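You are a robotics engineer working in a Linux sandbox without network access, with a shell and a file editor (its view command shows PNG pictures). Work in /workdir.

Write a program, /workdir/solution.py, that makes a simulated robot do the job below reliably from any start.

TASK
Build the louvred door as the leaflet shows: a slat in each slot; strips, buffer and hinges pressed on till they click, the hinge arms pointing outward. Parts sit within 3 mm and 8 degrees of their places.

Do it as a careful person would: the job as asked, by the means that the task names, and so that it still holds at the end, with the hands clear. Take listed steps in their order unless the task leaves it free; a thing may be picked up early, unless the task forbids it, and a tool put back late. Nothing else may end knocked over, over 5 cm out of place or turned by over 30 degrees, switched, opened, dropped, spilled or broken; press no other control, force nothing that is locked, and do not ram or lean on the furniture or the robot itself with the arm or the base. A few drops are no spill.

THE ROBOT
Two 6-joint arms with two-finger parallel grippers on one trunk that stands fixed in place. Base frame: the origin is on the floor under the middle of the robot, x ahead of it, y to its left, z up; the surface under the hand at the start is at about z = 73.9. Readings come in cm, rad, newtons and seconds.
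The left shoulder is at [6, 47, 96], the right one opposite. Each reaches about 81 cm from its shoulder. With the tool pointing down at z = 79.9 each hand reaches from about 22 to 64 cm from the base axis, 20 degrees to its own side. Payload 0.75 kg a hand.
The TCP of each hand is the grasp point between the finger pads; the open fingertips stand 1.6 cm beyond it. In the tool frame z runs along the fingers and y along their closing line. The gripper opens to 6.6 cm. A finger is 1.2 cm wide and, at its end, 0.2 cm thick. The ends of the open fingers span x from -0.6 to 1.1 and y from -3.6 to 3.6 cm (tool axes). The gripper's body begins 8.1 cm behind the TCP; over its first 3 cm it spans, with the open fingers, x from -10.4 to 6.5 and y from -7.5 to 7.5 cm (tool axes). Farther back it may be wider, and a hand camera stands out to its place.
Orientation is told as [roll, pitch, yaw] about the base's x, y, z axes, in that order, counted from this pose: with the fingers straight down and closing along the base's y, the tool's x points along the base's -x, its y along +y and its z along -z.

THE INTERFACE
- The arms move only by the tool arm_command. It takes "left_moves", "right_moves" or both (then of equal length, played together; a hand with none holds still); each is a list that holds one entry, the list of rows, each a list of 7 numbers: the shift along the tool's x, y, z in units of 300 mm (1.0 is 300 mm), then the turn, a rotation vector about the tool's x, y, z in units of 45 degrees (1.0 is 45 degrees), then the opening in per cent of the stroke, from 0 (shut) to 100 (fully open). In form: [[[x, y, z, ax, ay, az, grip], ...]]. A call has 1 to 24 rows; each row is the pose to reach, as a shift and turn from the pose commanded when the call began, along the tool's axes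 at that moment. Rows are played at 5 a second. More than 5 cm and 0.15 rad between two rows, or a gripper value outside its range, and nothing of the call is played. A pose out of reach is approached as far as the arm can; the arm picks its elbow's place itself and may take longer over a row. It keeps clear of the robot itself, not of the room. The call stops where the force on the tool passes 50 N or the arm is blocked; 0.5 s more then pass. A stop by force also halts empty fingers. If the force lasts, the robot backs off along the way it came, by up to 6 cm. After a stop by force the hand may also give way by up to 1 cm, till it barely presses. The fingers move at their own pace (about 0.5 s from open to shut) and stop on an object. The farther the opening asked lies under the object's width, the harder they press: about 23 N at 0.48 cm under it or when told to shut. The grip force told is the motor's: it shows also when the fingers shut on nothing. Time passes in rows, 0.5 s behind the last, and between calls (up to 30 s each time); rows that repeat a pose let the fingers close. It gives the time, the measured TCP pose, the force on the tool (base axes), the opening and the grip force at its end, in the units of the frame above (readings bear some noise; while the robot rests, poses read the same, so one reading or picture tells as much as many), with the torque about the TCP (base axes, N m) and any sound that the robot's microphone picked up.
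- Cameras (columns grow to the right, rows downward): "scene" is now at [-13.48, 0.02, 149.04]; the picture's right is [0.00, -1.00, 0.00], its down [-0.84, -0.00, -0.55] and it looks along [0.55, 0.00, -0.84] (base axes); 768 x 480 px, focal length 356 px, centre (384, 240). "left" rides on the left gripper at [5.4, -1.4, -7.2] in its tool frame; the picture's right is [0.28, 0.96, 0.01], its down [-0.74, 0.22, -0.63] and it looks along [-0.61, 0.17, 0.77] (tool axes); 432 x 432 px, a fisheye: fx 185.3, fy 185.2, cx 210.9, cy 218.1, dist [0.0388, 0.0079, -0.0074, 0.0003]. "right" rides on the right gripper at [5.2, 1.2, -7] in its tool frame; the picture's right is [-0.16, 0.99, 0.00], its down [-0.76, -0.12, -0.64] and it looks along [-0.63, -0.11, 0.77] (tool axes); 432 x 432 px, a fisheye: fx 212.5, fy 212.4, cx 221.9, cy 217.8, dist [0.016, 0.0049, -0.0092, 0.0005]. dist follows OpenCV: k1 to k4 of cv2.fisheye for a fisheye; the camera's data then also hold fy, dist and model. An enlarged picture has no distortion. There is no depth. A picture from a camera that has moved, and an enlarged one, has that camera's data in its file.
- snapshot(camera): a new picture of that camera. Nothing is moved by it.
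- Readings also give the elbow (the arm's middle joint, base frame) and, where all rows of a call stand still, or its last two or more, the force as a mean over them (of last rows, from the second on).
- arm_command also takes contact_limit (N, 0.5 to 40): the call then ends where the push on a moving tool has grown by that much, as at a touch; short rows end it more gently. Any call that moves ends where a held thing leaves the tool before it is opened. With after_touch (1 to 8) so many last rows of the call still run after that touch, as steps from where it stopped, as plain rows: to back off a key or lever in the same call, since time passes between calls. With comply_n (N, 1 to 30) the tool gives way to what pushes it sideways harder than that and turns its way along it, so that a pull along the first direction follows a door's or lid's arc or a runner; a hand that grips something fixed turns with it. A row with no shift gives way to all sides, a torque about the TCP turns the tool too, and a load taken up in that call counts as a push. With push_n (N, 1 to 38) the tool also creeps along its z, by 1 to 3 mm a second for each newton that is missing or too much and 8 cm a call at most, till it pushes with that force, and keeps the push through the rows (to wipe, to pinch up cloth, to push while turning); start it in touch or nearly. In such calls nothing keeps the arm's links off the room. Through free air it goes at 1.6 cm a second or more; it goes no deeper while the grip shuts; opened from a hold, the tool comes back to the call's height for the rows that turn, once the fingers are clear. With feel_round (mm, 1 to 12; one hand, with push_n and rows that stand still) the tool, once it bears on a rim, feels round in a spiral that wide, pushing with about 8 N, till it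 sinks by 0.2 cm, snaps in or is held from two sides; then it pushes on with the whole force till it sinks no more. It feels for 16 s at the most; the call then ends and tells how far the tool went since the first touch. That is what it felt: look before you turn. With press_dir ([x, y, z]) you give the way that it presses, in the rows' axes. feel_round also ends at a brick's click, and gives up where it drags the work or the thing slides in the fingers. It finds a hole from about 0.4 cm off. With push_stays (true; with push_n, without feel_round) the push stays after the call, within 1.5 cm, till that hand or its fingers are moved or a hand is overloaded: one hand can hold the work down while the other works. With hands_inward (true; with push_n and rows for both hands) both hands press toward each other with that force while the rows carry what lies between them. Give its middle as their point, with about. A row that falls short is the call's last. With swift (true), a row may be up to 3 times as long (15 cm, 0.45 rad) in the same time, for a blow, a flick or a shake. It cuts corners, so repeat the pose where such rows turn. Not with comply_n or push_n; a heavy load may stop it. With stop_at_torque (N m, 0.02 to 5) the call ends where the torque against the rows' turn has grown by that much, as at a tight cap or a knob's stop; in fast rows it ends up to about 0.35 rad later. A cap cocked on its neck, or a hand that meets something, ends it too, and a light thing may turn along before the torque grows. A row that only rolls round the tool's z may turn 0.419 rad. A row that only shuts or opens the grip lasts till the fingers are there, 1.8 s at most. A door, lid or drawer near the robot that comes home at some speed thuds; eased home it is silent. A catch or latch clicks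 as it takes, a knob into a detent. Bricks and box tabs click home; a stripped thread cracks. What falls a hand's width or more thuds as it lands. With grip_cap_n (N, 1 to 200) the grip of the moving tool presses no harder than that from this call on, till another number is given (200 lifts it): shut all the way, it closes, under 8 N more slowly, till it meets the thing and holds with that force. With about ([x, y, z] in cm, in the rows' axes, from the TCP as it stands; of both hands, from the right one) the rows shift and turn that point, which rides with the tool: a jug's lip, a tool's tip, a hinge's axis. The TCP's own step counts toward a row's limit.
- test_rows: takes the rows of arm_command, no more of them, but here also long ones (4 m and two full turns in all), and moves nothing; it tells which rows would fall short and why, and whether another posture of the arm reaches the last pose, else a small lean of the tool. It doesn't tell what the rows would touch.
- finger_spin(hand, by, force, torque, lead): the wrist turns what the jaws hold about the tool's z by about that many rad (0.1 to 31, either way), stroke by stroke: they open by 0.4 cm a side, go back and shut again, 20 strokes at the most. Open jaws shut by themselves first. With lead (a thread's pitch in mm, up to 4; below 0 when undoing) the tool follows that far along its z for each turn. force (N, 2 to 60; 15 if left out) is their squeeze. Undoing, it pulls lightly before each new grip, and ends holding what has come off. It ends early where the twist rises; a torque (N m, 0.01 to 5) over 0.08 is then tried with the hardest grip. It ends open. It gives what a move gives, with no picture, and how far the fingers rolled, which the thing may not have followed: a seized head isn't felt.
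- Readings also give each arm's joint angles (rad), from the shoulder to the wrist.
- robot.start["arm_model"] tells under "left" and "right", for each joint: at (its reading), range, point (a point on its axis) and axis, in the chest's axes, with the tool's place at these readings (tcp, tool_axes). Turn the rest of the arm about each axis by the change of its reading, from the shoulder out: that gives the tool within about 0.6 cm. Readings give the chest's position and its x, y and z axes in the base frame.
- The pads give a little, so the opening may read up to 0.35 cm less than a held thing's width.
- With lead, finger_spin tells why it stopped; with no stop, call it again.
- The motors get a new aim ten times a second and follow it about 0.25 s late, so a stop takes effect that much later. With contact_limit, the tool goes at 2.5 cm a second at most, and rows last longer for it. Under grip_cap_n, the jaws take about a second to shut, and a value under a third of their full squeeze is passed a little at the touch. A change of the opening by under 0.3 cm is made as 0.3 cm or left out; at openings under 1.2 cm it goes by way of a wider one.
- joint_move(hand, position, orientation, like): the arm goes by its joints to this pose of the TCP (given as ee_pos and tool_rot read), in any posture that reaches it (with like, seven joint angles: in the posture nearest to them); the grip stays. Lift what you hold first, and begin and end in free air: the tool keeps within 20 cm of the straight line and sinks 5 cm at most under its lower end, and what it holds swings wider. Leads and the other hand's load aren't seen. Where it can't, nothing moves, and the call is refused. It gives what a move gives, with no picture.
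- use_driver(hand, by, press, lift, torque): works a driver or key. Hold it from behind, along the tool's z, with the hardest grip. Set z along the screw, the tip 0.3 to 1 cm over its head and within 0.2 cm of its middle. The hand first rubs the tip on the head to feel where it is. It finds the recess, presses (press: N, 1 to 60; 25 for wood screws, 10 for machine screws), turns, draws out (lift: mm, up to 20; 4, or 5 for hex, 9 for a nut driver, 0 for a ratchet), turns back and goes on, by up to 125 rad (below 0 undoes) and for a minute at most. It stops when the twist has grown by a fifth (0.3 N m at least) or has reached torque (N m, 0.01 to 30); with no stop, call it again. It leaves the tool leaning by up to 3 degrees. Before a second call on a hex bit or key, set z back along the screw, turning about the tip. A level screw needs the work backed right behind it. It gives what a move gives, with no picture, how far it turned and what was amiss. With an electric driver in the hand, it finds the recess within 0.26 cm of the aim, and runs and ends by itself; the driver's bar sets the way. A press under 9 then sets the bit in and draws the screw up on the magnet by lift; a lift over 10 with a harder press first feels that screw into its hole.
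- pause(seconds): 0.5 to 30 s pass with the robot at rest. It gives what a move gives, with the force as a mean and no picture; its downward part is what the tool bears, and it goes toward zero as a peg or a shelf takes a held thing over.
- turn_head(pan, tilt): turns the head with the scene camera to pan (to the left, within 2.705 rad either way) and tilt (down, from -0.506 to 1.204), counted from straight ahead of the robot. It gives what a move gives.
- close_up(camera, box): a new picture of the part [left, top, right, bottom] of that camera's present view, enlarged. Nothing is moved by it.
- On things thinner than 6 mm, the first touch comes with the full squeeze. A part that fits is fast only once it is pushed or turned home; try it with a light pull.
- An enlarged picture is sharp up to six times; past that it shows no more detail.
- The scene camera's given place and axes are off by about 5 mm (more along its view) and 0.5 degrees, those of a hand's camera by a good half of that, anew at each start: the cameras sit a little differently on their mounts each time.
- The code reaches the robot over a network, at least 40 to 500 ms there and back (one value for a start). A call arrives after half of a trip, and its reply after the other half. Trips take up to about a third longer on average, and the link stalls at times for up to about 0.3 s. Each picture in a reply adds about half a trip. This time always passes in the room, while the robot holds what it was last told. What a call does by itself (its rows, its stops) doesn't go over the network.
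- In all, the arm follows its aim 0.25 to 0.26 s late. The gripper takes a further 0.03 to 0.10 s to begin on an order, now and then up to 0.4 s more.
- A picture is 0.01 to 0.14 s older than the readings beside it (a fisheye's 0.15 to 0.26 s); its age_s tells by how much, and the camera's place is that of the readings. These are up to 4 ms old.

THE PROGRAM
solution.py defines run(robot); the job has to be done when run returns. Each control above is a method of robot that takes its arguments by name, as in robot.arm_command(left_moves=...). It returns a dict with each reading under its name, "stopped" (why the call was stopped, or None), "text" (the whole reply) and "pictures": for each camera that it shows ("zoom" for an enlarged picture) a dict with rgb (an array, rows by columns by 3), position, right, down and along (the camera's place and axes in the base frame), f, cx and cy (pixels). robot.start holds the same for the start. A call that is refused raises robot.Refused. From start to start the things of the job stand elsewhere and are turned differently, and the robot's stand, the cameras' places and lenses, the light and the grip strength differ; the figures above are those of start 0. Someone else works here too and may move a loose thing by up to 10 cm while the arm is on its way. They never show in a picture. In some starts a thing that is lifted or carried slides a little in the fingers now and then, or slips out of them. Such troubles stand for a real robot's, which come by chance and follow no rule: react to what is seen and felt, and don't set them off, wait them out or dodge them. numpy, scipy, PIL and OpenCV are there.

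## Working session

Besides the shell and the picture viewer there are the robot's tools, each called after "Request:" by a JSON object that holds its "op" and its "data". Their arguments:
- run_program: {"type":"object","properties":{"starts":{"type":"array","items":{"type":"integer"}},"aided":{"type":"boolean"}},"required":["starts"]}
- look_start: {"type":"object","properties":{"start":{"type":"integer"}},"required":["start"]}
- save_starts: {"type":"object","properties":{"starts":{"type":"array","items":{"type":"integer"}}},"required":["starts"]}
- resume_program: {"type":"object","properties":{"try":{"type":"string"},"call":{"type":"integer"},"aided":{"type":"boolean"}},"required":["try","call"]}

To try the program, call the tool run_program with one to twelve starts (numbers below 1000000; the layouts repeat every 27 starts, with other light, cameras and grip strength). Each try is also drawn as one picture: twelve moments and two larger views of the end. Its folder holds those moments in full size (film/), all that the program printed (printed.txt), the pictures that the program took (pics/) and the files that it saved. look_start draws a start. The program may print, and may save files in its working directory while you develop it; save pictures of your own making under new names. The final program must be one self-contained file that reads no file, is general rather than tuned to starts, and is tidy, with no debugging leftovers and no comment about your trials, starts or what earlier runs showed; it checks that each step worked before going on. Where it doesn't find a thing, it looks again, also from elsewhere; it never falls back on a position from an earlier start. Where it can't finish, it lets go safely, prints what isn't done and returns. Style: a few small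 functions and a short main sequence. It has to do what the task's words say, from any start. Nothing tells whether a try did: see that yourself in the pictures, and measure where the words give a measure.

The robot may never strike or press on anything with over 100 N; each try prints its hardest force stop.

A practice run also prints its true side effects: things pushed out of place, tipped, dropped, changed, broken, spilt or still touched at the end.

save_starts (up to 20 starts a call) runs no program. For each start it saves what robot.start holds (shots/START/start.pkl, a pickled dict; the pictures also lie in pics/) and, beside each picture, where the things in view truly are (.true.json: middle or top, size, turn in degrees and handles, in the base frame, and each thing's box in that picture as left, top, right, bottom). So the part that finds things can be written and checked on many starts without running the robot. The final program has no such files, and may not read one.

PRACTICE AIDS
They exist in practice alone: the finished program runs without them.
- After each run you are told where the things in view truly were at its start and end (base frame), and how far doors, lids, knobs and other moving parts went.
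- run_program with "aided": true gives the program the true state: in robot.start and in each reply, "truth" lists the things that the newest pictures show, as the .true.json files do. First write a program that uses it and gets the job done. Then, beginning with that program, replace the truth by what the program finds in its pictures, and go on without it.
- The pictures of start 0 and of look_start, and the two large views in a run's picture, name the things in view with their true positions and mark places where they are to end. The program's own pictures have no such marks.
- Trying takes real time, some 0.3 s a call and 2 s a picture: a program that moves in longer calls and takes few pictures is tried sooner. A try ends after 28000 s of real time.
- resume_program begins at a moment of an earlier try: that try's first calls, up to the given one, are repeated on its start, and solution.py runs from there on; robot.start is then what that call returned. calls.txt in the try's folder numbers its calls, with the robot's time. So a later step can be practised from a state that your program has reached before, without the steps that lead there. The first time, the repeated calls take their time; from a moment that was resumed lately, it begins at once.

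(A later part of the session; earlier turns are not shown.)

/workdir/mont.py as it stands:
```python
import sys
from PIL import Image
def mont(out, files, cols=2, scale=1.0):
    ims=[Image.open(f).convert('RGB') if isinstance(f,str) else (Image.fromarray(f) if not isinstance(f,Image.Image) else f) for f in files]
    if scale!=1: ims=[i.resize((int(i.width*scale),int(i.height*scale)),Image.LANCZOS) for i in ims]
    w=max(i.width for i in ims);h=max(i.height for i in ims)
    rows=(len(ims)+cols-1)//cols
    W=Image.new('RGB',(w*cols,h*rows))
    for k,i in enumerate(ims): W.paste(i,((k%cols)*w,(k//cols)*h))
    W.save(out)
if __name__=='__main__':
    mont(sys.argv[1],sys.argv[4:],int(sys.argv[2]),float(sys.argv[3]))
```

View /workdir/v/a.png

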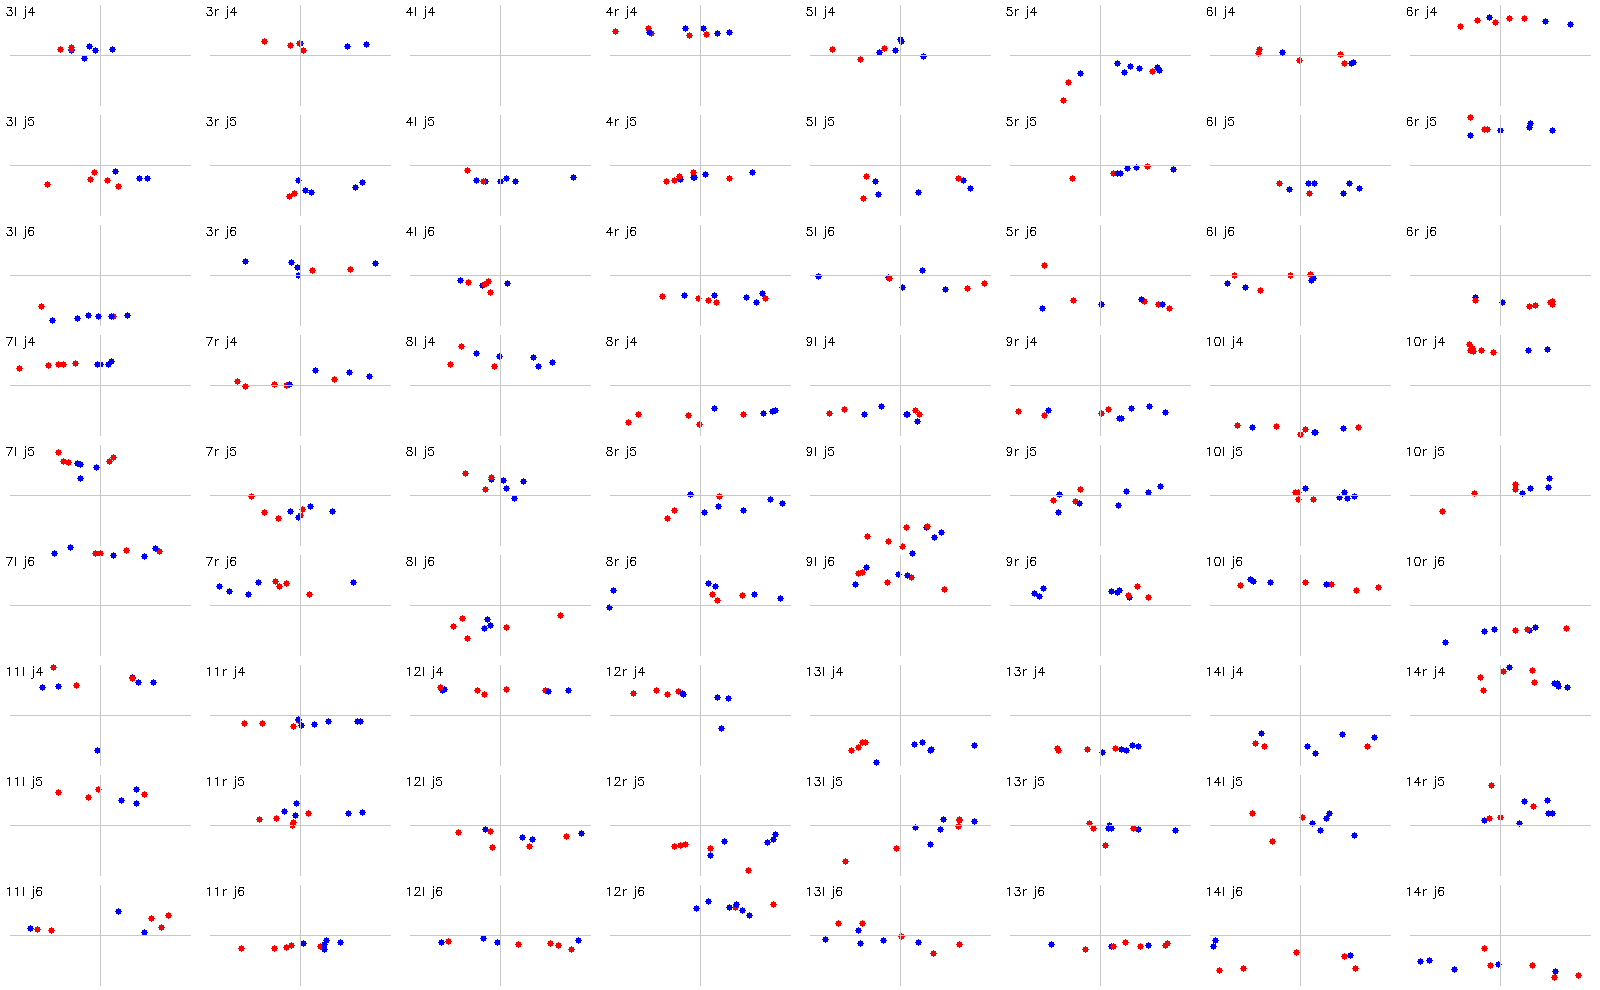

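```bash
cd /workdir && ls && cat src/a_geom.py src/b_vision.py src/c_shapes.py
```

```text
arm_obs.pkl
bundle.py
dev.py
exp_base.py
mont.py
pics
runs
shots
solution.py
src
start0
t1.py
t2.py
t3.py
t4.py
t5.py
t6.py
v
"""Builds the louvred door: slats, cover strips, hinges, buffer, in the leaflet's order.

Lengths are in cm, poses are 4x4 matrices in the base frame. Things are found by fitting
edge models to the pictures, and every grasp and insertion is aimed by such a fit.
"""
import itertools

import cv2
import numpy as np
from scipy import ndimage
from scipy.spatial import ConvexHull
from scipy.spatial.transform import Rotation

X, Y, Z = np.eye(3)
DEG = np.pi / 180


class Failed(Exception):
    """A step did not work."""


# ---------------------------------------------------------------- poses

def unit(v):
    return v / (np.linalg.norm(v, axis=-1, keepdims=True) + 1e-12)


def pose(p=(0, 0, 0), R=np.eye(3)):
    T = np.eye(4)
    T[:3, :3], T[:3, 3] = R, p
    return T


def shift(x=0, y=0, z=0):
    return pose((x, y, z))


def turn(vector):
    return pose(R=cv2.Rodrigues(np.asarray(vector, float))[0])


def inv(T):
    return np.linalg.inv(T)


def apply(T, points):
    return points @ T[:3, :3].T + T[:3, 3]


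def twist(T):
    """Shift and rotation vector of a pose."""
    return np.r_[T[:3, 3], Rotation.from_matrix(T[:3, :3]).as_rotvec()]


def untwist(v):
    return pose(v[:3]) @ turn(v[3:])


# ---------------------------------------------------------------- edge models

class Shape:
    """Sample points on the edges of a thing, and the convex solids that it fills.

    A sample holds its place, the edge's direction, the normals of the two faces that meet
    there, the radius that the edge is rounded by, and whether it shows inside the outline too.
    """

    def __init__(self, step=0.3):
        self.step, self.samples, self.solids, self.corners = step, np.zeros((0, 14)), [], []

    def line(self, a, b, n1, n2, radius=0.0, crease=True):
        a, b = np.asarray(a, float), np.asarray(b, float)
        count = max(1, round(np.linalg.norm(b - a) / self.step))
        places = a + np.outer((np.arange(count) + 0.5) / count, b - a)
        rest = np.tile(np.r_[unit(b - a), n1, n2, radius, crease], (count, 1))
        self.samples = np.r_[self.samples, np.c_[places, rest]]

    def outline(self, points, normal=Z):
        """Lines drawn on a face."""
            self.line(a, b, normal, normal)

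    def solid(self, points, radius=0.0):
        planes = np.unique(ConvexHull(points).equations.round(3), axis=0)
        self.solids.append(planes - [0, 0, 0, radius])
        self.corners.append(np.asarray(points))

    def prism(self, foot, top, radius=0.0, creases=(True, True, True)):
        """The solid between two rings; creases: for foot, sides and top (None: no edges)."""
        both = np.r_[foot, top]
        self.solid(both, radius)
        up = unit(np.cross(top[1] - top[0], top[2] - top[1]))
        up = up * np.sign(up @ (top[0] - foot[0]))
        sides = unit(np.cross(np.roll(foot, -1, 0) - foot, top - foot))
        sides *= np.sign(np.sum(sides * (foot - both.mean(0)), 1))[:, None]
        for i in range(len(foot)):
            edges = ((foot[i - 1], foot[i], -up), (foot[i], top[i], sides[i]), (top[i - 1], top[i], up))
            for (a, b, normal), crease in zip(edges, creases):
                if crease is not None:
                    self.line(a, b, normal, sides[i - 1], radius, crease)

    def box(self, xs, ys, zs, radius=0.0, creases=(True, True, True)):
        xs, ys, zs = ((lo + radius, hi - radius) for lo, hi in (xs, ys, zs))
        self.prism(rectangle(xs, ys, zs[0]), rectangle(xs, ys, zs[1]), radius, creases)


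def rectangle(xs, ys, z):
    return np.array([(xs[0], ys[0], z), (xs[1], ys[0], z), (xs[1], ys[1], z), (xs[0], ys[1], z)], float)


def ring(x, y, z, radius, count=20, closed=False):
    a = np.arange(count + closed) * 2 * np.pi / count
    return np.c_[np.cos(a), np.sin(a), 0 * a] * radius / np.cos(np.pi / count) + [x, y, z]


def hidden(points, scene):
    """Which points (camera frame) lie behind one of the scene's (shape, pose in the camera frame)."""
    out = np.zeros(len(points), bool)
    end = 1 - 0.25 / np.linalg.norm(points, axis=1)
    for shape, T in scene:
        back = inv(T)
        rays = points @ back[:3, :3].T
        for planes in shape.solids:
            rate = rays @ planes[:, :3].T + 1e-9
            at = -(planes @ back[:, 3] + 0.03) / rate
            enter = np.where(rate < 0, at, 0).max(1).clip(0)
            out |= enter < np.minimum(np.where(rate > 0, at, 1).min(1), end)
    return out


# ---------------------------------------------------------------- pictures

class View:
    """A picture with its camera model and its edges."""

    def __init__(self, picture):
        self.rgb = picture["rgb"]
        self.told = pose(picture["position"], Rotation.from_matrix(
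            np.c_[picture["right"], picture["down"], picture["along"]]).as_matrix())
        self.f = np.array([picture["f"], picture.get("fy", picture["f"])])
        self.centre = np.array([picture["cx"], picture["cy"]]) - 0.5
        self.dist = picture.get("dist")
        self.size = np.array(self.rgb.shape[1::-1])
        self.tone = cv2.GaussianBlur(np.log(self.rgb.astype(np.float32) + 40), (0, 0), 0.8)
        self._distances = None

    def project(self, P):
        if self.dist is None:
            return P[..., :2] / P[..., 2:].clip(1e-3) * self.f + self.centre
        r = np.linalg.norm(P[..., :2], axis=-1, keepdims=True) + 1e-9
        a = np.arctan2(r, P[..., 2:]).clip(0, 1.4)
        return P[..., :2] / r * a * np.polyval(np.r_[self.dist[::-1], 1], a * a) * self.f + self.centre

    def shows(self, uv, margin=6):
        inside = np.all((uv > margin) & (uv < self.size - 1 - margin), axis=-1)
        if self.dist is None:
            return inside
        return inside & (np.linalg.norm(uv - self.centre, axis=-1) < self.size[0] / 2 - margin)

    def read(self, image, uv):
        uv = uv.astype(np.float32)
        return cv2.remap(image, uv[..., 0], uv[..., 1], cv2.INTER_LINEAR, borderMode=cv2.BORDER_REPLICATE)

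    def edge_distance(self, uv, normals):
        """Pixels from each place to the nearest edge that runs about the same way."""
        if self._distances is None:
            gx, gy = (cv2.Sobel(self.tone, cv2.CV_32F, *d) * 125 for d in ((1, 0), (0, 1)))
            edges = cv2.Canny(gx.astype(np.int16), gy.astype(np.int16), 14, 28, L2gradient=True) > 0
            way = np.arctan2(2 * (gx * gy).sum(2), (gx * gx - gy * gy).sum(2))
            self._distances = np.array([cv2.distanceTransform(
                (~(edges & (np.cos(way - k * np.pi / 4) > 0.72))).astype(np.uint8), cv2.DIST_L2, 3) for k in range(8)])
        way = np.round(np.arctan2(normals[..., 1], normals[..., 0]) * 8 / np.pi).astype(int) % 8
        ij = np.round(uv).astype(int).clip(0, self.size - 1)
        return self._distances[way, ij[..., 1], ij[..., 0]].clip(0, 100)

    def edge_offset(self, uv, normals, reach):
        """Pixels along each normal to the likeliest edge, and how clear that edge is (0 to 1)."""
        steps = np.arange(-np.ceil(reach) - 2, np.ceil(reach) + 3)
        lines = uv[:, None] + steps[:, None] * normals[:, None]
        along = normals[:, None, ::-1] * [1, -1]
        tones = sum(self.read(self.tone, lines + k * along) for k in (-1.5, 0, 1.5)) / 3
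        g = np.sqrt(np.mean((tones[:, 2:] - tones[:, :-2]) ** 2, 2)) / 2
        a, b, c = g[:, :-2], g[:, 1:-1], g[:, 2:]
        offsets = steps[2:-2] + (c - a) / (2 * (2 * b - a - c).clip(1e-6))
        clear = ((b > a) & (b >= c)) * ((b - 0.006) / (b + 0.015)).clip(0)
        best = np.arange(len(uv)), np.argmax(clear * np.exp(-(steps[2:-2] / reach) ** 2), 1)
        return offsets[best].clip(-99, 99), clear[best]

    def edges(self, shape, T, scene=()):
        """Places and directions (shape's frame) of the edges seen when it lies at T in the camera frame."""
        P, along, n1, n2, radius, crease = np.split(shape.samples, [3, 6, 9, 12, 13], 1)
        eye = unit(inv(T)[:3, 3] - P)
        f1, f2 = np.sum(n1 * eye, 1), np.sum(n2 * eye, 1)
        rim = f1 * f2 < 0
        out = unit(np.cross(along, eye))
        out *= np.sign(np.sum(out * (n1 + n2), 1))[:, None]
        P = P + radius * np.where(rim[:, None], out, unit(n1 + n2))
        seen = rim | ((np.minimum(f1, f2) > 0) & (np.maximum(f1, f2) > 0.15) & (crease[:, 0] > 0))
        seen &= self.shows(self.project(apply(T, P))) & (np.abs(np.sum(along * eye, 1)) < 0.96)
        seen[seen] = ~hidden(apply(T, P[seen]), scene or [(shape, T)])
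        return P[seen], along[seen]

    def place(self, T, P, along):
        """Pixels and pixel normals of edge samples."""
        uv = self.project(apply(T, P))
        return uv, unit(self.project(apply(T, P + 0.01 * along)) - uv)[:, ::-1] * [1, -1]


class Fit:
    """Fits numbers x to pictures; each is expected at zero within its sigma.

    scenes(x) gives for each view a list of (shape, pose in the camera frame).
    """

    def __init__(self, views, scenes, sigma):
        self.views, self.scenes, self.sigma = views, scenes, np.asarray(sigma, float)
        self.x = np.zeros(len(self.sigma))

    def linearise(self):
        """For each shape seen: its key, the view, pixels, normals, and how the pixels move per sigma."""
        nudged = [self.scenes(self.x + 1e-3 * step) for step in np.diag(self.sigma)]
        for i, (view, scene) in enumerate(zip(self.views, self.scenes(self.x))):
            for j, (shape, T) in enumerate(scene):
                P, along = view.edges(shape, T, scene) if len(shape.samples) else ([], [])
                if len(P):
                    uv, normals = view.place(T, P, along)
                    moved = view.project(np.array([apply(other[i][j][1], P) for other in nudged]))
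                    yield (i, j), view, uv, normals, (moved - uv) * 1e3

    def search(self, spread=1.2, rounds=7, count=1200):
        """A coarse random search that narrows down on the best match."""
        rng = np.random.default_rng(0)
        terms = [(view, uv[::k], normals[::k], slope[:, ::k])
                 for _, view, uv, normals, slope in self.linearise() for k in [len(uv) // 120 + 1]]
        tries = spread * rng.standard_normal((count, len(self.x)))
        for tolerance in np.geomspace(5, 1.5, rounds):
            score = -0.5 * np.sum((tries + self.x / self.sigma) ** 2, 1)
            for view, uv, normals, slope in terms:
                d = view.edge_distance(uv + np.tensordot(tries, slope, 1), normals)
                score += np.sum(1 / (1 + (d / tolerance) ** 2), 1)
            elite = tries[np.argsort(-score)[:count // 20]]
            a, b, c = elite[rng.integers(len(elite), size=(3, count))]
            tries = np.r_[elite, a + (b - c) * rng.uniform(0.1, 0.6, (count, 1))]
        self.x = self.x + elite[0] * self.sigma
        return self

    def refine(self, reaches=(5, 3, 2, 1.5)):
        """Least squares on the nearest edges; then seen and found count the samples by (view, shape)."""
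        for reach in reaches:
            terms = [(key, np.einsum("knd,nd->nk", slope, normals), *view.edge_offset(uv, normals, reach))
                     for key, view, uv, normals, slope in self.linearise()]
            step = np.zeros(len(self.x))
            for tolerance in reach * np.array([1, 0.7, 0.5, 0.35, 0.35]):
                H, g = np.eye(len(step)), -self.x / self.sigma
                for _, J, offset, clear in terms:
                    w = clear / (1 + ((offset - J @ step) / tolerance) ** 2) / (0.5 + tolerance) ** 2
                    H, g = H + (J.T * w) @ J, g + (J.T * w) @ offset
                step = np.linalg.solve(H, g)
            self.x = self.x + step * self.sigma
        self.spread = inv(H) * np.outer(self.sigma, self.sigma)
        self.seen = {key: len(J) for key, J, _, _ in terms}
        self.found = {key: np.sum((clear > 0.15) * np.exp(-((offset - J @ step) / 1.2) ** 2))
                      for key, J, offset, clear in terms}
        self.score = sum(self.found.values()) - np.sum((self.x / self.sigma) ** 2)
        return self

    def match(self, index, view=None):
        """The share of a shape's visible edges that the pictures bear out."""
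        keys = [key for key in self.seen if key[1] == index and view in (None, key[0])]
        return sum(self.found[key] for key in keys) / (sum(self.seen[key] for key in keys) + 3)


# ---------------------------------------------------------------- the kit, at its nominal size

FRAME_HEIGHT = 3.4
SLOT_LEAN = 35 * DEG
SLOT_PITCH = 3.0
TIP = np.array([0.32, 0, 1.62])


def frame_shape():
    """Origin in the middle of the top face; the slots lean toward +x, the hinges go on at +y."""
    s = Shape(0.5)
    s.box((-16.5, 16.5), (-12.3, 12.3), (-FRAME_HEIGHT, 0), creases=(False, False, True))
    s.solids, s.corners = [], []
    slots = SLOT_PITCH * np.arange(8)
    for k in (-1, 1):
        s.box((-16.5, 16.5), sorted((7 * k, 12.3 * k)), (-FRAME_HEIGHT, 0), creases=(None,) * 3)
        s.box(sorted((13.5 * k, 16.5 * k)), (-7, 7), (-FRAME_HEIGHT, 0), creases=(None,) * 3)
        mouths = [(x + dx, k * y, 0) for x in slots for dx, y in ((-9.97, 7), (-9.97, 8), (-8.86, 8), (-8.86, 7))]
        s.outline([(-13.5, 0, 0), (-13.5, 7 * k, 0), *mouths, (13.5, 7 * k, 0), (13.5, 0, 0)])
        s.outline([(-13.5, 7 * k, -FRAME_HEIGHT), (13.5, 7 * k, -FRAME_HEIGHT)], -k * Y)
        s.outline([(13.5 * k, -7, -FRAME_HEIGHT), (13.5 * k, 7, -FRAME_HEIGHT)], -k * X)
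        s.outline(ring(10.5 * k, 10.3, 0, 1.35, closed=True))
        for y in (-7.8, 7.8):
            s.prism(ring(14.3 * k, y, 0, 0.29, 10), ring(14.3 * k, y, 0.8, 0.29, 10), creases=(None, False, None))
    s.outline(ring(0, -10.3, 0, 0.55, 12, closed=True))
    return s


def slat_shape():
    """Origin in the middle; its length runs along y, its width along z."""
    s = Shape(0.3)
    s.box((-0.3, 0.3), (-7.9, 7.9), (-1.6, 1.6), 0.2, creases=(False,) * 3)
    return s


def strip_shape():
    """Origin in the middle of the underside; its length runs along y."""
    s = Shape(0.4)
    s.box((-0.8, 0.8), (-15.3, 15.3), (0, 0.5), creases=(False, False, True))
    s.box((-0.72, 0.72), (-12.8, 12.8), (0.35, 1.55), 0.15, creases=(None, False, True))
    for y in (-14.3, 14.3):
        s.outline(ring(0, y, 0.5, 0.35, 14, closed=True))
    return s


HINGE_DOTS = np.array([(0, 1.89, 2.88, 0.345), (0, 3.7, 2.88, 0.345), (-1.8, 0, 0.12, 0.3), (1.8, 0, 0.12, 0.3)])


def hinge_shape():
    """Origin under the plate, on the cup's axis; the arm points along +y."""
    s = Shape(0.25)
    s.prism(ring(0, 0, -1.12, 1.28), ring(0, 0, 0, 1.28), creases=(False, False, None))
    s.box((-2.4, 2.4), (-1.18, 1.18), (0, 0.12), creases=(False, None, False))
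    s.box((-0.56, 0.56), (-0.62, 0.36), (0.12, 1.57), creases=(None, False, None))
    s.box((-0.78, 0.78), (-0.75, 4.64), (1.57, 2.88), 0.1)
    for dot in HINGE_DOTS:
        s.outline(ring(*dot, 14, closed=True))
    return s


def buffer_shape():
    """Origin under the body, where the peg begins; the black tip points along +z."""
    s = Shape(0.15)
    s.prism(ring(0, 0, -0.95, 0.35, 14), ring(0, 0, 0, 0.35, 14), 0.15, (False, False, None))
    s.prism(ring(0, 0, 0.05, 0.75, 24), ring(0, 0, 1.15, 0.75, 24), 0.05, (True, False, True))
    s.prism(ring(0, 0, 1.2, 0.25, 14), ring(0, 0, 1.56, 0.25, 14), 0.25, (None, False, False))
    s.outline(ring(0, 0, 1.21, 0.5, 14, closed=True))
    return s


def gripper_shape(width, edges=None):
    """The gripper in the tool frame; with edges=False, the outline of the fingers' ends is sampled."""
    s = Shape(0.15)
    for k in (-1, 1):
        tip, waist, bulge, root = (rectangle(xs, k * (width / 2 + np.array(ys)), z) for xs, ys, z in (
            ((-0.17, 0.8), (0.02, 0.195), 1.63), ((-1.63, 1.63), (0.42, 2.02), -2.5),
            ((-2.6, 3.0), (0.6, 3.0), -4.0), ((-2.8, 3.0), (0.8, 3.0), -7.6)))
        s.prism(waist, tip, creases=(None, edges, edges))
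        s.solid(np.r_[waist, bulge, root])
    s.box((-2.2, 2.2), (-7.5, 7.5), (-10.2, -7.7), creases=(None,) * 3)
    s.box((-3.8, 2.0), (-2.4, 2.4), (-22, -10.2), creases=(None,) * 3)
    s.solid(np.r_[rectangle((-10.5, -6.0), (-2.3, 2.3), -10.2), rectangle((-11.4, -3.8), (-2.3, 2.3), -12.3),
                  rectangle((-7.5, -3.8), (-2.3, 2.3), -14.2)])
    return s


FRAME, SLAT, STRIP, HINGE, BUFFER = frame_shape(), slat_shape(), strip_shape(), hinge_shape(), buffer_shape()
```

```bash
cd /workdir && cat exp_base.py && cat dev.py && cat solution.py && cat t5.py t6.py
```

```text
import sys; sys.path.insert(0,'/workdir')
exec(open('/workdir/src/a_geom.py').read())
import pickle,time
UP,FORE,HAND,BEND=30.594,30.0,19.97,0.1965
R0=np.diag([-1.,1,-1])
class Arm:
    def __init__(s,robot,name):
        s.robot,s.name=robot,name; s.side=1 if name=='left' else -1
        s.S=np.array(robot.start['chest position'])+robot.start['arm_model'][name]['point'][1]
        s.grip=100; s.note(robot.start); s.cmd=s.q.copy()
    def note(s,r):
        s.r=r; s.q=np.delete(r[s.name+'_joint angles'],2)*np.array([-s.side,1,1,-s.side,1,-s.side])
        s.read=pose(r[s.name+'_ee_pos'],Rotation.from_euler('xyz',r[s.name+'_tool_rot']).as_matrix()@R0)
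    def fk(s,q):
        return pose(s.S)@turn(Z*q[0])@turn(Y*(q[1]+BEND))@shift(z=UP)@turn(Y*(q[2]-BEND))@shift(z=FORE)@turn(Z*q[3])@turn(Y*q[4])@turn(Z*q[5])@shift(z=HAND)
    def ik(s,T):
        w=T[:3,3]-HAND*T[:3,2]-s.S; D=np.linalg.norm(w)
        if D>UP+FORE-.3: return None
        a=np.arctan2(w[1],w[0]); c=np.arccos((D*D-UP*UP-FORE*FORE)/(2*UP*FORE))
        b=np.arccos(w[2]/D)-np.arctan2(FORE*np.sin(c),UP+FORE*np.cos(c))
        M=(turn(Z*a)@turn(Y*(b+c)))[:3,:3].T@T[:3,:3]
        q=np.array([a,b-BEND,c+BEND,np.arctan2(M[1,2],M[0,2]),np.arccos(M[2,2]),np.arctan2(M[2,1],-M[2,0])])
        if q[1]>1.2 or q[2]>3 or not .25<q[4]<2.15 or abs(q[5])>3 or abs(q[3])>2.6: return None
        return q
    def path(s,*qs,rate=1.0):
        out=[];a=s.cmd
        for b in qs:
            n=1
            while True:
                L=[a+(b-a)*k/n for k in range(n+1)];F=[s.fk(q) for q in L]
                d=np.array([twist(inv(u)@v) for u,v in zip(F,F[1:])])
                if np.linalg.norm(d[:,:3],axis=1).max()<4.8*rate and np.linalg.norm(d[:,3:],axis=1).max()<.145*rate: break
                n+=1
            out+=L[1:];a=b
        return out
    def play(s,qs,**kw):
        for i in range(0,len(qs),24):
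            B=inv(s.fk(s.cmd))
            rows=[[float(v) for v in twist(B@s.fk(q))/np.repeat([30,np.pi/4],3)]+[s.grip] for q in qs[i:i+24]]
            r=s.robot.arm_command(**{s.name+'_moves':[rows]},**kw); s.note(r)
            if r['stopped']:
                print('stopped',r['stopped'])
                L=[s.cmd]+list(qs[i:i+24]); C=[u+(v-u)*t for u,v in zip(L,L[1:]) for t in np.linspace(0,1,21)]
                s.cmd=min(C,key=lambda q:np.linalg.norm(s.fk(q)[:3,3]-s.read[:3,3])); return r
            s.cmd=qs[i:i+24][-1]
        return r
    def go(s,*qs,rate=1.0,**kw): return s.play(s.path(*qs,rate=rate),**kw)
def proj(c,P):
    d=np.atleast_2d(P)-c['position']; z=d@c['along']
    return np.c_[c['cx']+c['f']*(d@c['right'])/z,c['cy']+c['f']*(d@c['down'])/z]
def zoom(robot,c,P,pad=0):
    uv=proj(c,P);lo,hi=uv.min(0)-pad,uv.max(0)+pad;m=(lo+hi)/2
    h=max((hi-lo)[0]/1.6,(hi-lo)[1],80)/2; half=np.array([1.6*h,h]); m=np.clip(m,half,[768,480]-half)
    return robot.close_up(camera='scene',box=[int(round(v)) for v in np.r_[m-half,m+half]])['pictures']['zoom']
import sys,pickle,time,glob,json,os
sys.path.insert(0,'/workdir')
for _f in sorted(glob.glob('/workdir/src/*.py')): exec(compile(open(_f).read(),_f,'exec'))
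from mont import mont
np.set_printoptions(precision=3,suppress=True,linewidth=170)
def draw(view,scene,k=2,crop=None,pad=25,cols=((255,0,0),(0,255,0),(255,0,255),(0,255,255),(255,255,0))):
    im=cv2.resize(view.rgb,None,fx=k,fy=k,interpolation=cv2.INTER_CUBIC); box=None
    for j,(sh,T) in enumerate(scene):
        if not len(sh.samples): continue
        P,al=view.edges(sh,T,scene)
        if not len(P): continue
        uv,n=view.place(T,P,al)
        for p in (uv+.5)*k-.5: cv2.circle(im,(int(p[0]*16),int(p[1]*16)),12,cols[j%5],-1,cv2.LINE_AA,4)
        if crop==j: box=(np.r_[uv.min(0)-pad,uv.max(0)+pad].clip(0)*k).astype(int)
    return im if box is None else im[box[1]:box[3],box[0]:box[2]]
def scaled(s): return np.diag([s,s,s,1.])
def rectify(view,T,xs,ys,res=40,grid=1.0):
    gx,gy=np.meshgrid(np.arange(xs[0],xs[1],1/res),np.arange(ys[1],ys[0],-1/res))
    im=view.read(view.rgb,view.project(apply(T,np.dstack([gx,gy,0*gx])))).copy()
    if grid:
        for x in np.arange(np.ceil(xs[0]),xs[1],grid):
            u=int(round((x-xs[0])*res)); cv2.putText(im,'%g'%x,(u-5,12),0,.38,(255,0,0),1)
            for y in np.arange(np.ceil(ys[0]),ys[1],grid):
                v=int(round((ys[1]-y)*res)); cv2.drawMarker(im,(u,v),(255,0,0),cv2.MARKER_CROSS,4)
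                if x==np.ceil(xs[0]): cv2.putText(im,'%g'%y,(0,v-2),0,.38,(255,0,0),1)
    return im
def data(s): return pickle.load(open(glob.glob(f'/workdir/runs/00[789]_start{s}/data.pkl')[0],'rb'))
def true_scale(D):
    t=[t for t in D['truth'] if t['name']=='door frame'][0]; return (t['size'][0]+t['size'][1])/57.6,t['foot_top_z'][0]
exec(open('/workdir/exp_base.py').read())
def run(robot):
    t0=time.time(); print('t0',t0)
    L,R=Arm(robot,'left'),Arm(robot,'right')
    D={'start':robot.start}
    park={}
    for A in (L,R):
        park[A]=A.ik(pose((24,54*A.side,110),R0)); A.go(park[A])
    robot.turn_head(pan=0,tilt=0.88)
    r=robot.snapshot(camera='scene'); c=r['pictures']['scene']; D['scene']=c; D['truth']=tr=r['truth']
    D['tiles']=[zoom(robot,c,np.array([[x,y+dy,z] for x in(19,80) for dy in(-24,24) for z in (74,78)])) for y in(-45,0,45)]
    D['parts']=[]
    for t in tr:
        if t['name'] in('door frame','door hinge','door buffer','cover strip'):
            T=pose(t['centre'])@turn(Z*t['yaw']*DEG)
            P=apply(T,np.array(list(itertools.product(*[(-s/2,s/2) for s in t['size']]))))
            D['parts'].append((t,zoom(robot,c,P,4)))
    F=[t for t in tr if t['name']=='door frame'][0]
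    rng=np.random.default_rng(int(F['centre'][0]*100))
    D['hand']=[]
    for A in (L,R):
        A.go(A.ik(pose((32,15*A.side,104),R0)))
        n=0
        while n<10:
            p=np.array(F['centre'])+[rng.uniform(-12,6),A.side*rng.uniform(-5,20),0]; p[2]=rng.uniform(88,96)
            T=pose(p)@turn(np.r_[rng.uniform(-.55,.55,2),0])@turn(Z*rng.uniform(-2,2))@pose(R=R0)
            q=A.ik(T)
            if q is None or np.abs(q-A.cmd).max()>2: continue
            qs=A.path(q)
            if min(A.fk(x)[2,3] for x in qs)<87 or max(apply(A.fk(x),np.array([[0,0,0],[-11,0,-12],[0,0,-20]]))[:,0].max() for x in qs)>58: continue
            A.grip=int(rng.choice([100,100,60,30,10]))
            A.play(qs+[q]*2); n+=1
            D['hand'].append(dict(name=A.name,q=A.q,cmd=A.cmd,prev=qs[0],read=A.read,fk=A.fk(A.q),width=A.r[A.name+'_width'],pic=robot.snapshot(camera=A.name)['pictures'][A.name]))
        A.grip=100; A.go(A.ik(pose((32,15*A.side,104),R0)),park[A])
    pickle.dump(D,open('data.pkl','wb'))
    print('took',time.time()-t0)
from dev import *
out=[]
for s in range(15):
    D=data(s);k,z=true_scale(D);t,p=D['parts'][0]
    W=shift(t['centre'][0],t['centre'][1],z+3.4*k)@turn(Z*t['yaw']*DEG)@scaled(k)
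    for name in('left','right'):
        hs=[h for h in D['hand'] if h['name']==name]
        vs=[View(h['pic']) for h in hs]
        M=inv(hs[0]['read'])@vs[0].told
        op=[(v,gripper_shape(h['width'],False)) for v,h in zip(vs,hs) if h['width']>6][:2]
        Mx=lambda x:pose(x[:3])@M@turn(x[3:])
        F=Fit([v for v,g in op],lambda x:[[(g,inv(Mx(x)))] for v,g in op],[.3]*3+[.005]*3).search().refine(); M=Mx(F.x)
        ms=[]
        for h,v in zip(hs,vs):
            g=gripper_shape(h['width'])
            H=lambda x:h['read']@untwist(x)
            F=Fit([v],lambda x:[[(FRAME,inv(H(x)@M)@W),(g,inv(M))]],[.7]*3+[.05]*3).search().refine()
            ms.append((round(float(F.match(0)),2),F.seen.get((0,0),0)))
            out.append(dict(s=s,name=name,q=h['q'],cmd=h['cmd'],prev=h['prev'],read=h['read'],x=F.x,cov=F.spread,m=F.match(0),n=F.seen.get((0,0),0)))
            if s in(0,11): print(s,name,h['q'],F.x[:3],F.x[3:]/DEG,ms[-1],np.sqrt(np.diag(F.spread))[[0,3]])
        if s not in (0,11): print(s,name,[m for m,n in ms])
pickle.dump(out,open('arm_obs.pkl','wb'))
from dev import *
O=pickle.load(open('arm_obs.pkl','rb'))
UP,FORE,HAND,BEND=30.594,30.0,19.97,0.1965
def frames(q):
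    T=np.eye(4);out=[]
    for ax,a,l in zip((Z,Y,Y,Z,Y,Z),q+[0,BEND,-BEND,0,0,0],(0,UP,FORE,0,0,HAND)):
        out.append((T[:3,3],T[:3,:3]@ax)); T=T@turn(ax*a)@shift(z=l)
    return out,T
W,H=200,110
im=np.full((H*9,W*8,3),255,np.uint8)
for n,(s,name) in enumerate([(s,n) for s in range(3,15) for n in('left','right')]):
    for o in O:
        if (o['s'],o['name'])!=(s,name) or o['n']<200: continue
        fr,T=frames(o['q']);R=T[:3,:3]
        J=np.array([np.r_[R.T@np.cross(a,T[:3,3]-p),R.T@a] for p,a in fr]).T
        dq=np.linalg.solve(J,o['x'])/DEG
        com=apply(T,np.array([-1.0,0,-11]))
        tau=[np.cross(com-p,-Z)@a for p,a in fr]
        for r,(j,sc) in enumerate(((3,14),(4,14),(5,150))):
            ox,oy=(n%8)*W+W//2,((n//8)*3+r)*H+H//2
            cv2.line(im,(ox-90,oy),(ox+90,oy),(200,200,200));cv2.line(im,(ox,oy-50),(ox,oy+50),(200,200,200))
            cv2.putText(im,f'{s}{name[0]} j{j+1}',(ox-95,oy-40),0,.4,(0,0,0))
            cv2.circle(im,(int(ox+tau[j]*sc),int(oy-dq[j]*11)),3,(255,0,0) if o['cmd'][j]>o['prev'][j] else (0,0,255),-1)
mont('v/a.png',[im],1)
```

```bash
cd /workdir && ls runs shots shots/0 start0/pics && cat shots/0/pics/*scene.true.json | head -80
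```

```text
runs:
002_start0
003_start0
005_start0
006_start0
007_start0
007_start1
007_start11
008_start10
008_start12
008_start13
008_start14
008_start2
008_start3
008_start4
008_start5
008_start6
008_start7
008_start8
008_start9

shots:
0
1
10
11
12
13
14
15
16
17
18
19
2
27
28
29
3
30
31
32
4
5
54
55
56
57
58
59
6
7
8
9

shots/0:
pics
start.pkl

start0/pics:
000_left.json
000_left.png
000_right.json
000_right.png
000_scene.json
000_scene.png
{"time_s": 0.0, "things": [{"name": "door frame", "centre": [45.3, -2.9, 76.2], "size": [34.1, 25.4, 4.5], "yaw": -101.0, "tilt": 0, "foot_top_z": [73.9, 78.4], "box": [321, 157, 469, 261]}, {"name": "louvre slat", "centre": [59.4, 41.8, 76.4], "size": [3.3, 16.3, 0.6], "yaw": 0.0, "tilt": 90, "foot_top_z": [74.7, 78.0], "box": [223, 140, 254, 189]}, {"name": "louvre slat", "centre": [58.7, 38.8, 76.4], "size": [3.3, 16.3, 0.6], "yaw": 0.0, "tilt": 90, "foot_top_z": [74.7, 78.0], "box": [233, 142, 263, 191]}, {"name": "louvre slat", "centre": [58.0, 35.8, 76.4], "size": [3.3, 16.3, 0.6], "yaw": 0.0, "tilt": 90, "foot_top_z": [74.7, 78.0], "box": [244, 150, 271, 193]}, {"name": "louvre slat", "centre": [57.3, 32.8, 76.4], "size": [3.3, 16.3, 0.6], "yaw": 0.0, "tilt": 90, "foot_top_z": [74.7, 78.0], "box": [255, 156, 278, 195]}, {"name": "louvre slat", "centre": [56.6, 29.8, 76.4], "size": [3.3, 16.3, 0.6], "yaw": 0.0, "tilt": 90, "foot_top_z": [74.7, 78.0], "box": [266, 147, 293, 197]}, {"name": "louvre slat", "centre": [56.0, 26.7, 76.4], "size": [3.3, 16.3, 0.6], "yaw": 0.0, "tilt": 90, "foot_top_z": [74.7, 78.0], "box": [277, 149, 303, 199]}, {"name": "louvre slat", "centre": [55.3, 23.7, 76.4], "size": [3.3, 16.3, 0.6], "yaw": 0.0, "tilt": 90, "foot_top_z": [74.7, 78.0], "box": [288, 150, 313, 201]}, {"name": "louvre slat", "centre":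 [54.6, 20.7, 76.4], "size": [3.3, 16.3, 0.6], "yaw": 0.0, "tilt": 90, "foot_top_z": [74.7, 78.0], "box": [300, 152, 323, 203]}, {"name": "cover strip", "centre": [39.6, -25.6, 74.7], "size": [31.6, 1.7, 1.7], "yaw": -4.0, "tilt": 0, "foot_top_z": [73.9, 75.6], "box": [480, 180, 498, 283]}, {"name": "cover strip", "centre": [60.8, -25.3, 74.7], "size": [31.6, 1.7, 1.7], "yaw": -90.0, "tilt": 0, "foot_top_z": [73.9, 75.6], "box": [420, 161, 531, 170]}, {"name": "door hinge", "centre": [49.0, -43.2, 75.3], "size": [5.0, 6.1, 4.2], "yaw": 126.0, "tilt": 38, "foot_top_z": [71.5, 79.1], "box": [536, 183, 562, 207]}, {"name": "door hinge", "centre": [33.1, -43.4, 76.0], "size": [5.0, 6.1, 4.2], "yaw": 67.0, "tilt": 0, "foot_top_z": [73.9, 78.1], "box": [556, 231, 578, 254]}, {"name": "door buffer", "centre": [40.3, -43.6, 74.7], "size": [1.7, 1.7, 3.0], "yaw": -177.0, "tilt": 91, "foot_top_z": [73.7, 75.7], "box": [552, 221, 565, 227]}, {"name": "hinge holder", "centre": [42.4, -34.7, 74.8], "size": [7.2, 27.9, 1.8], "yaw": -97.0, "tilt": 0, "foot_top_z": [73.9, 75.7], "box": [504, 174, 543, 267]}, {"name": "slat rack", "centre": [57.0, 31.3, 74.9], "size": [25.2, 12.4, 2.1], "yaw": -103.0, "tilt": 0, "foot_top_z": [73.9, 76.0], "box": [231, 151, 326, 200]}]}
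```

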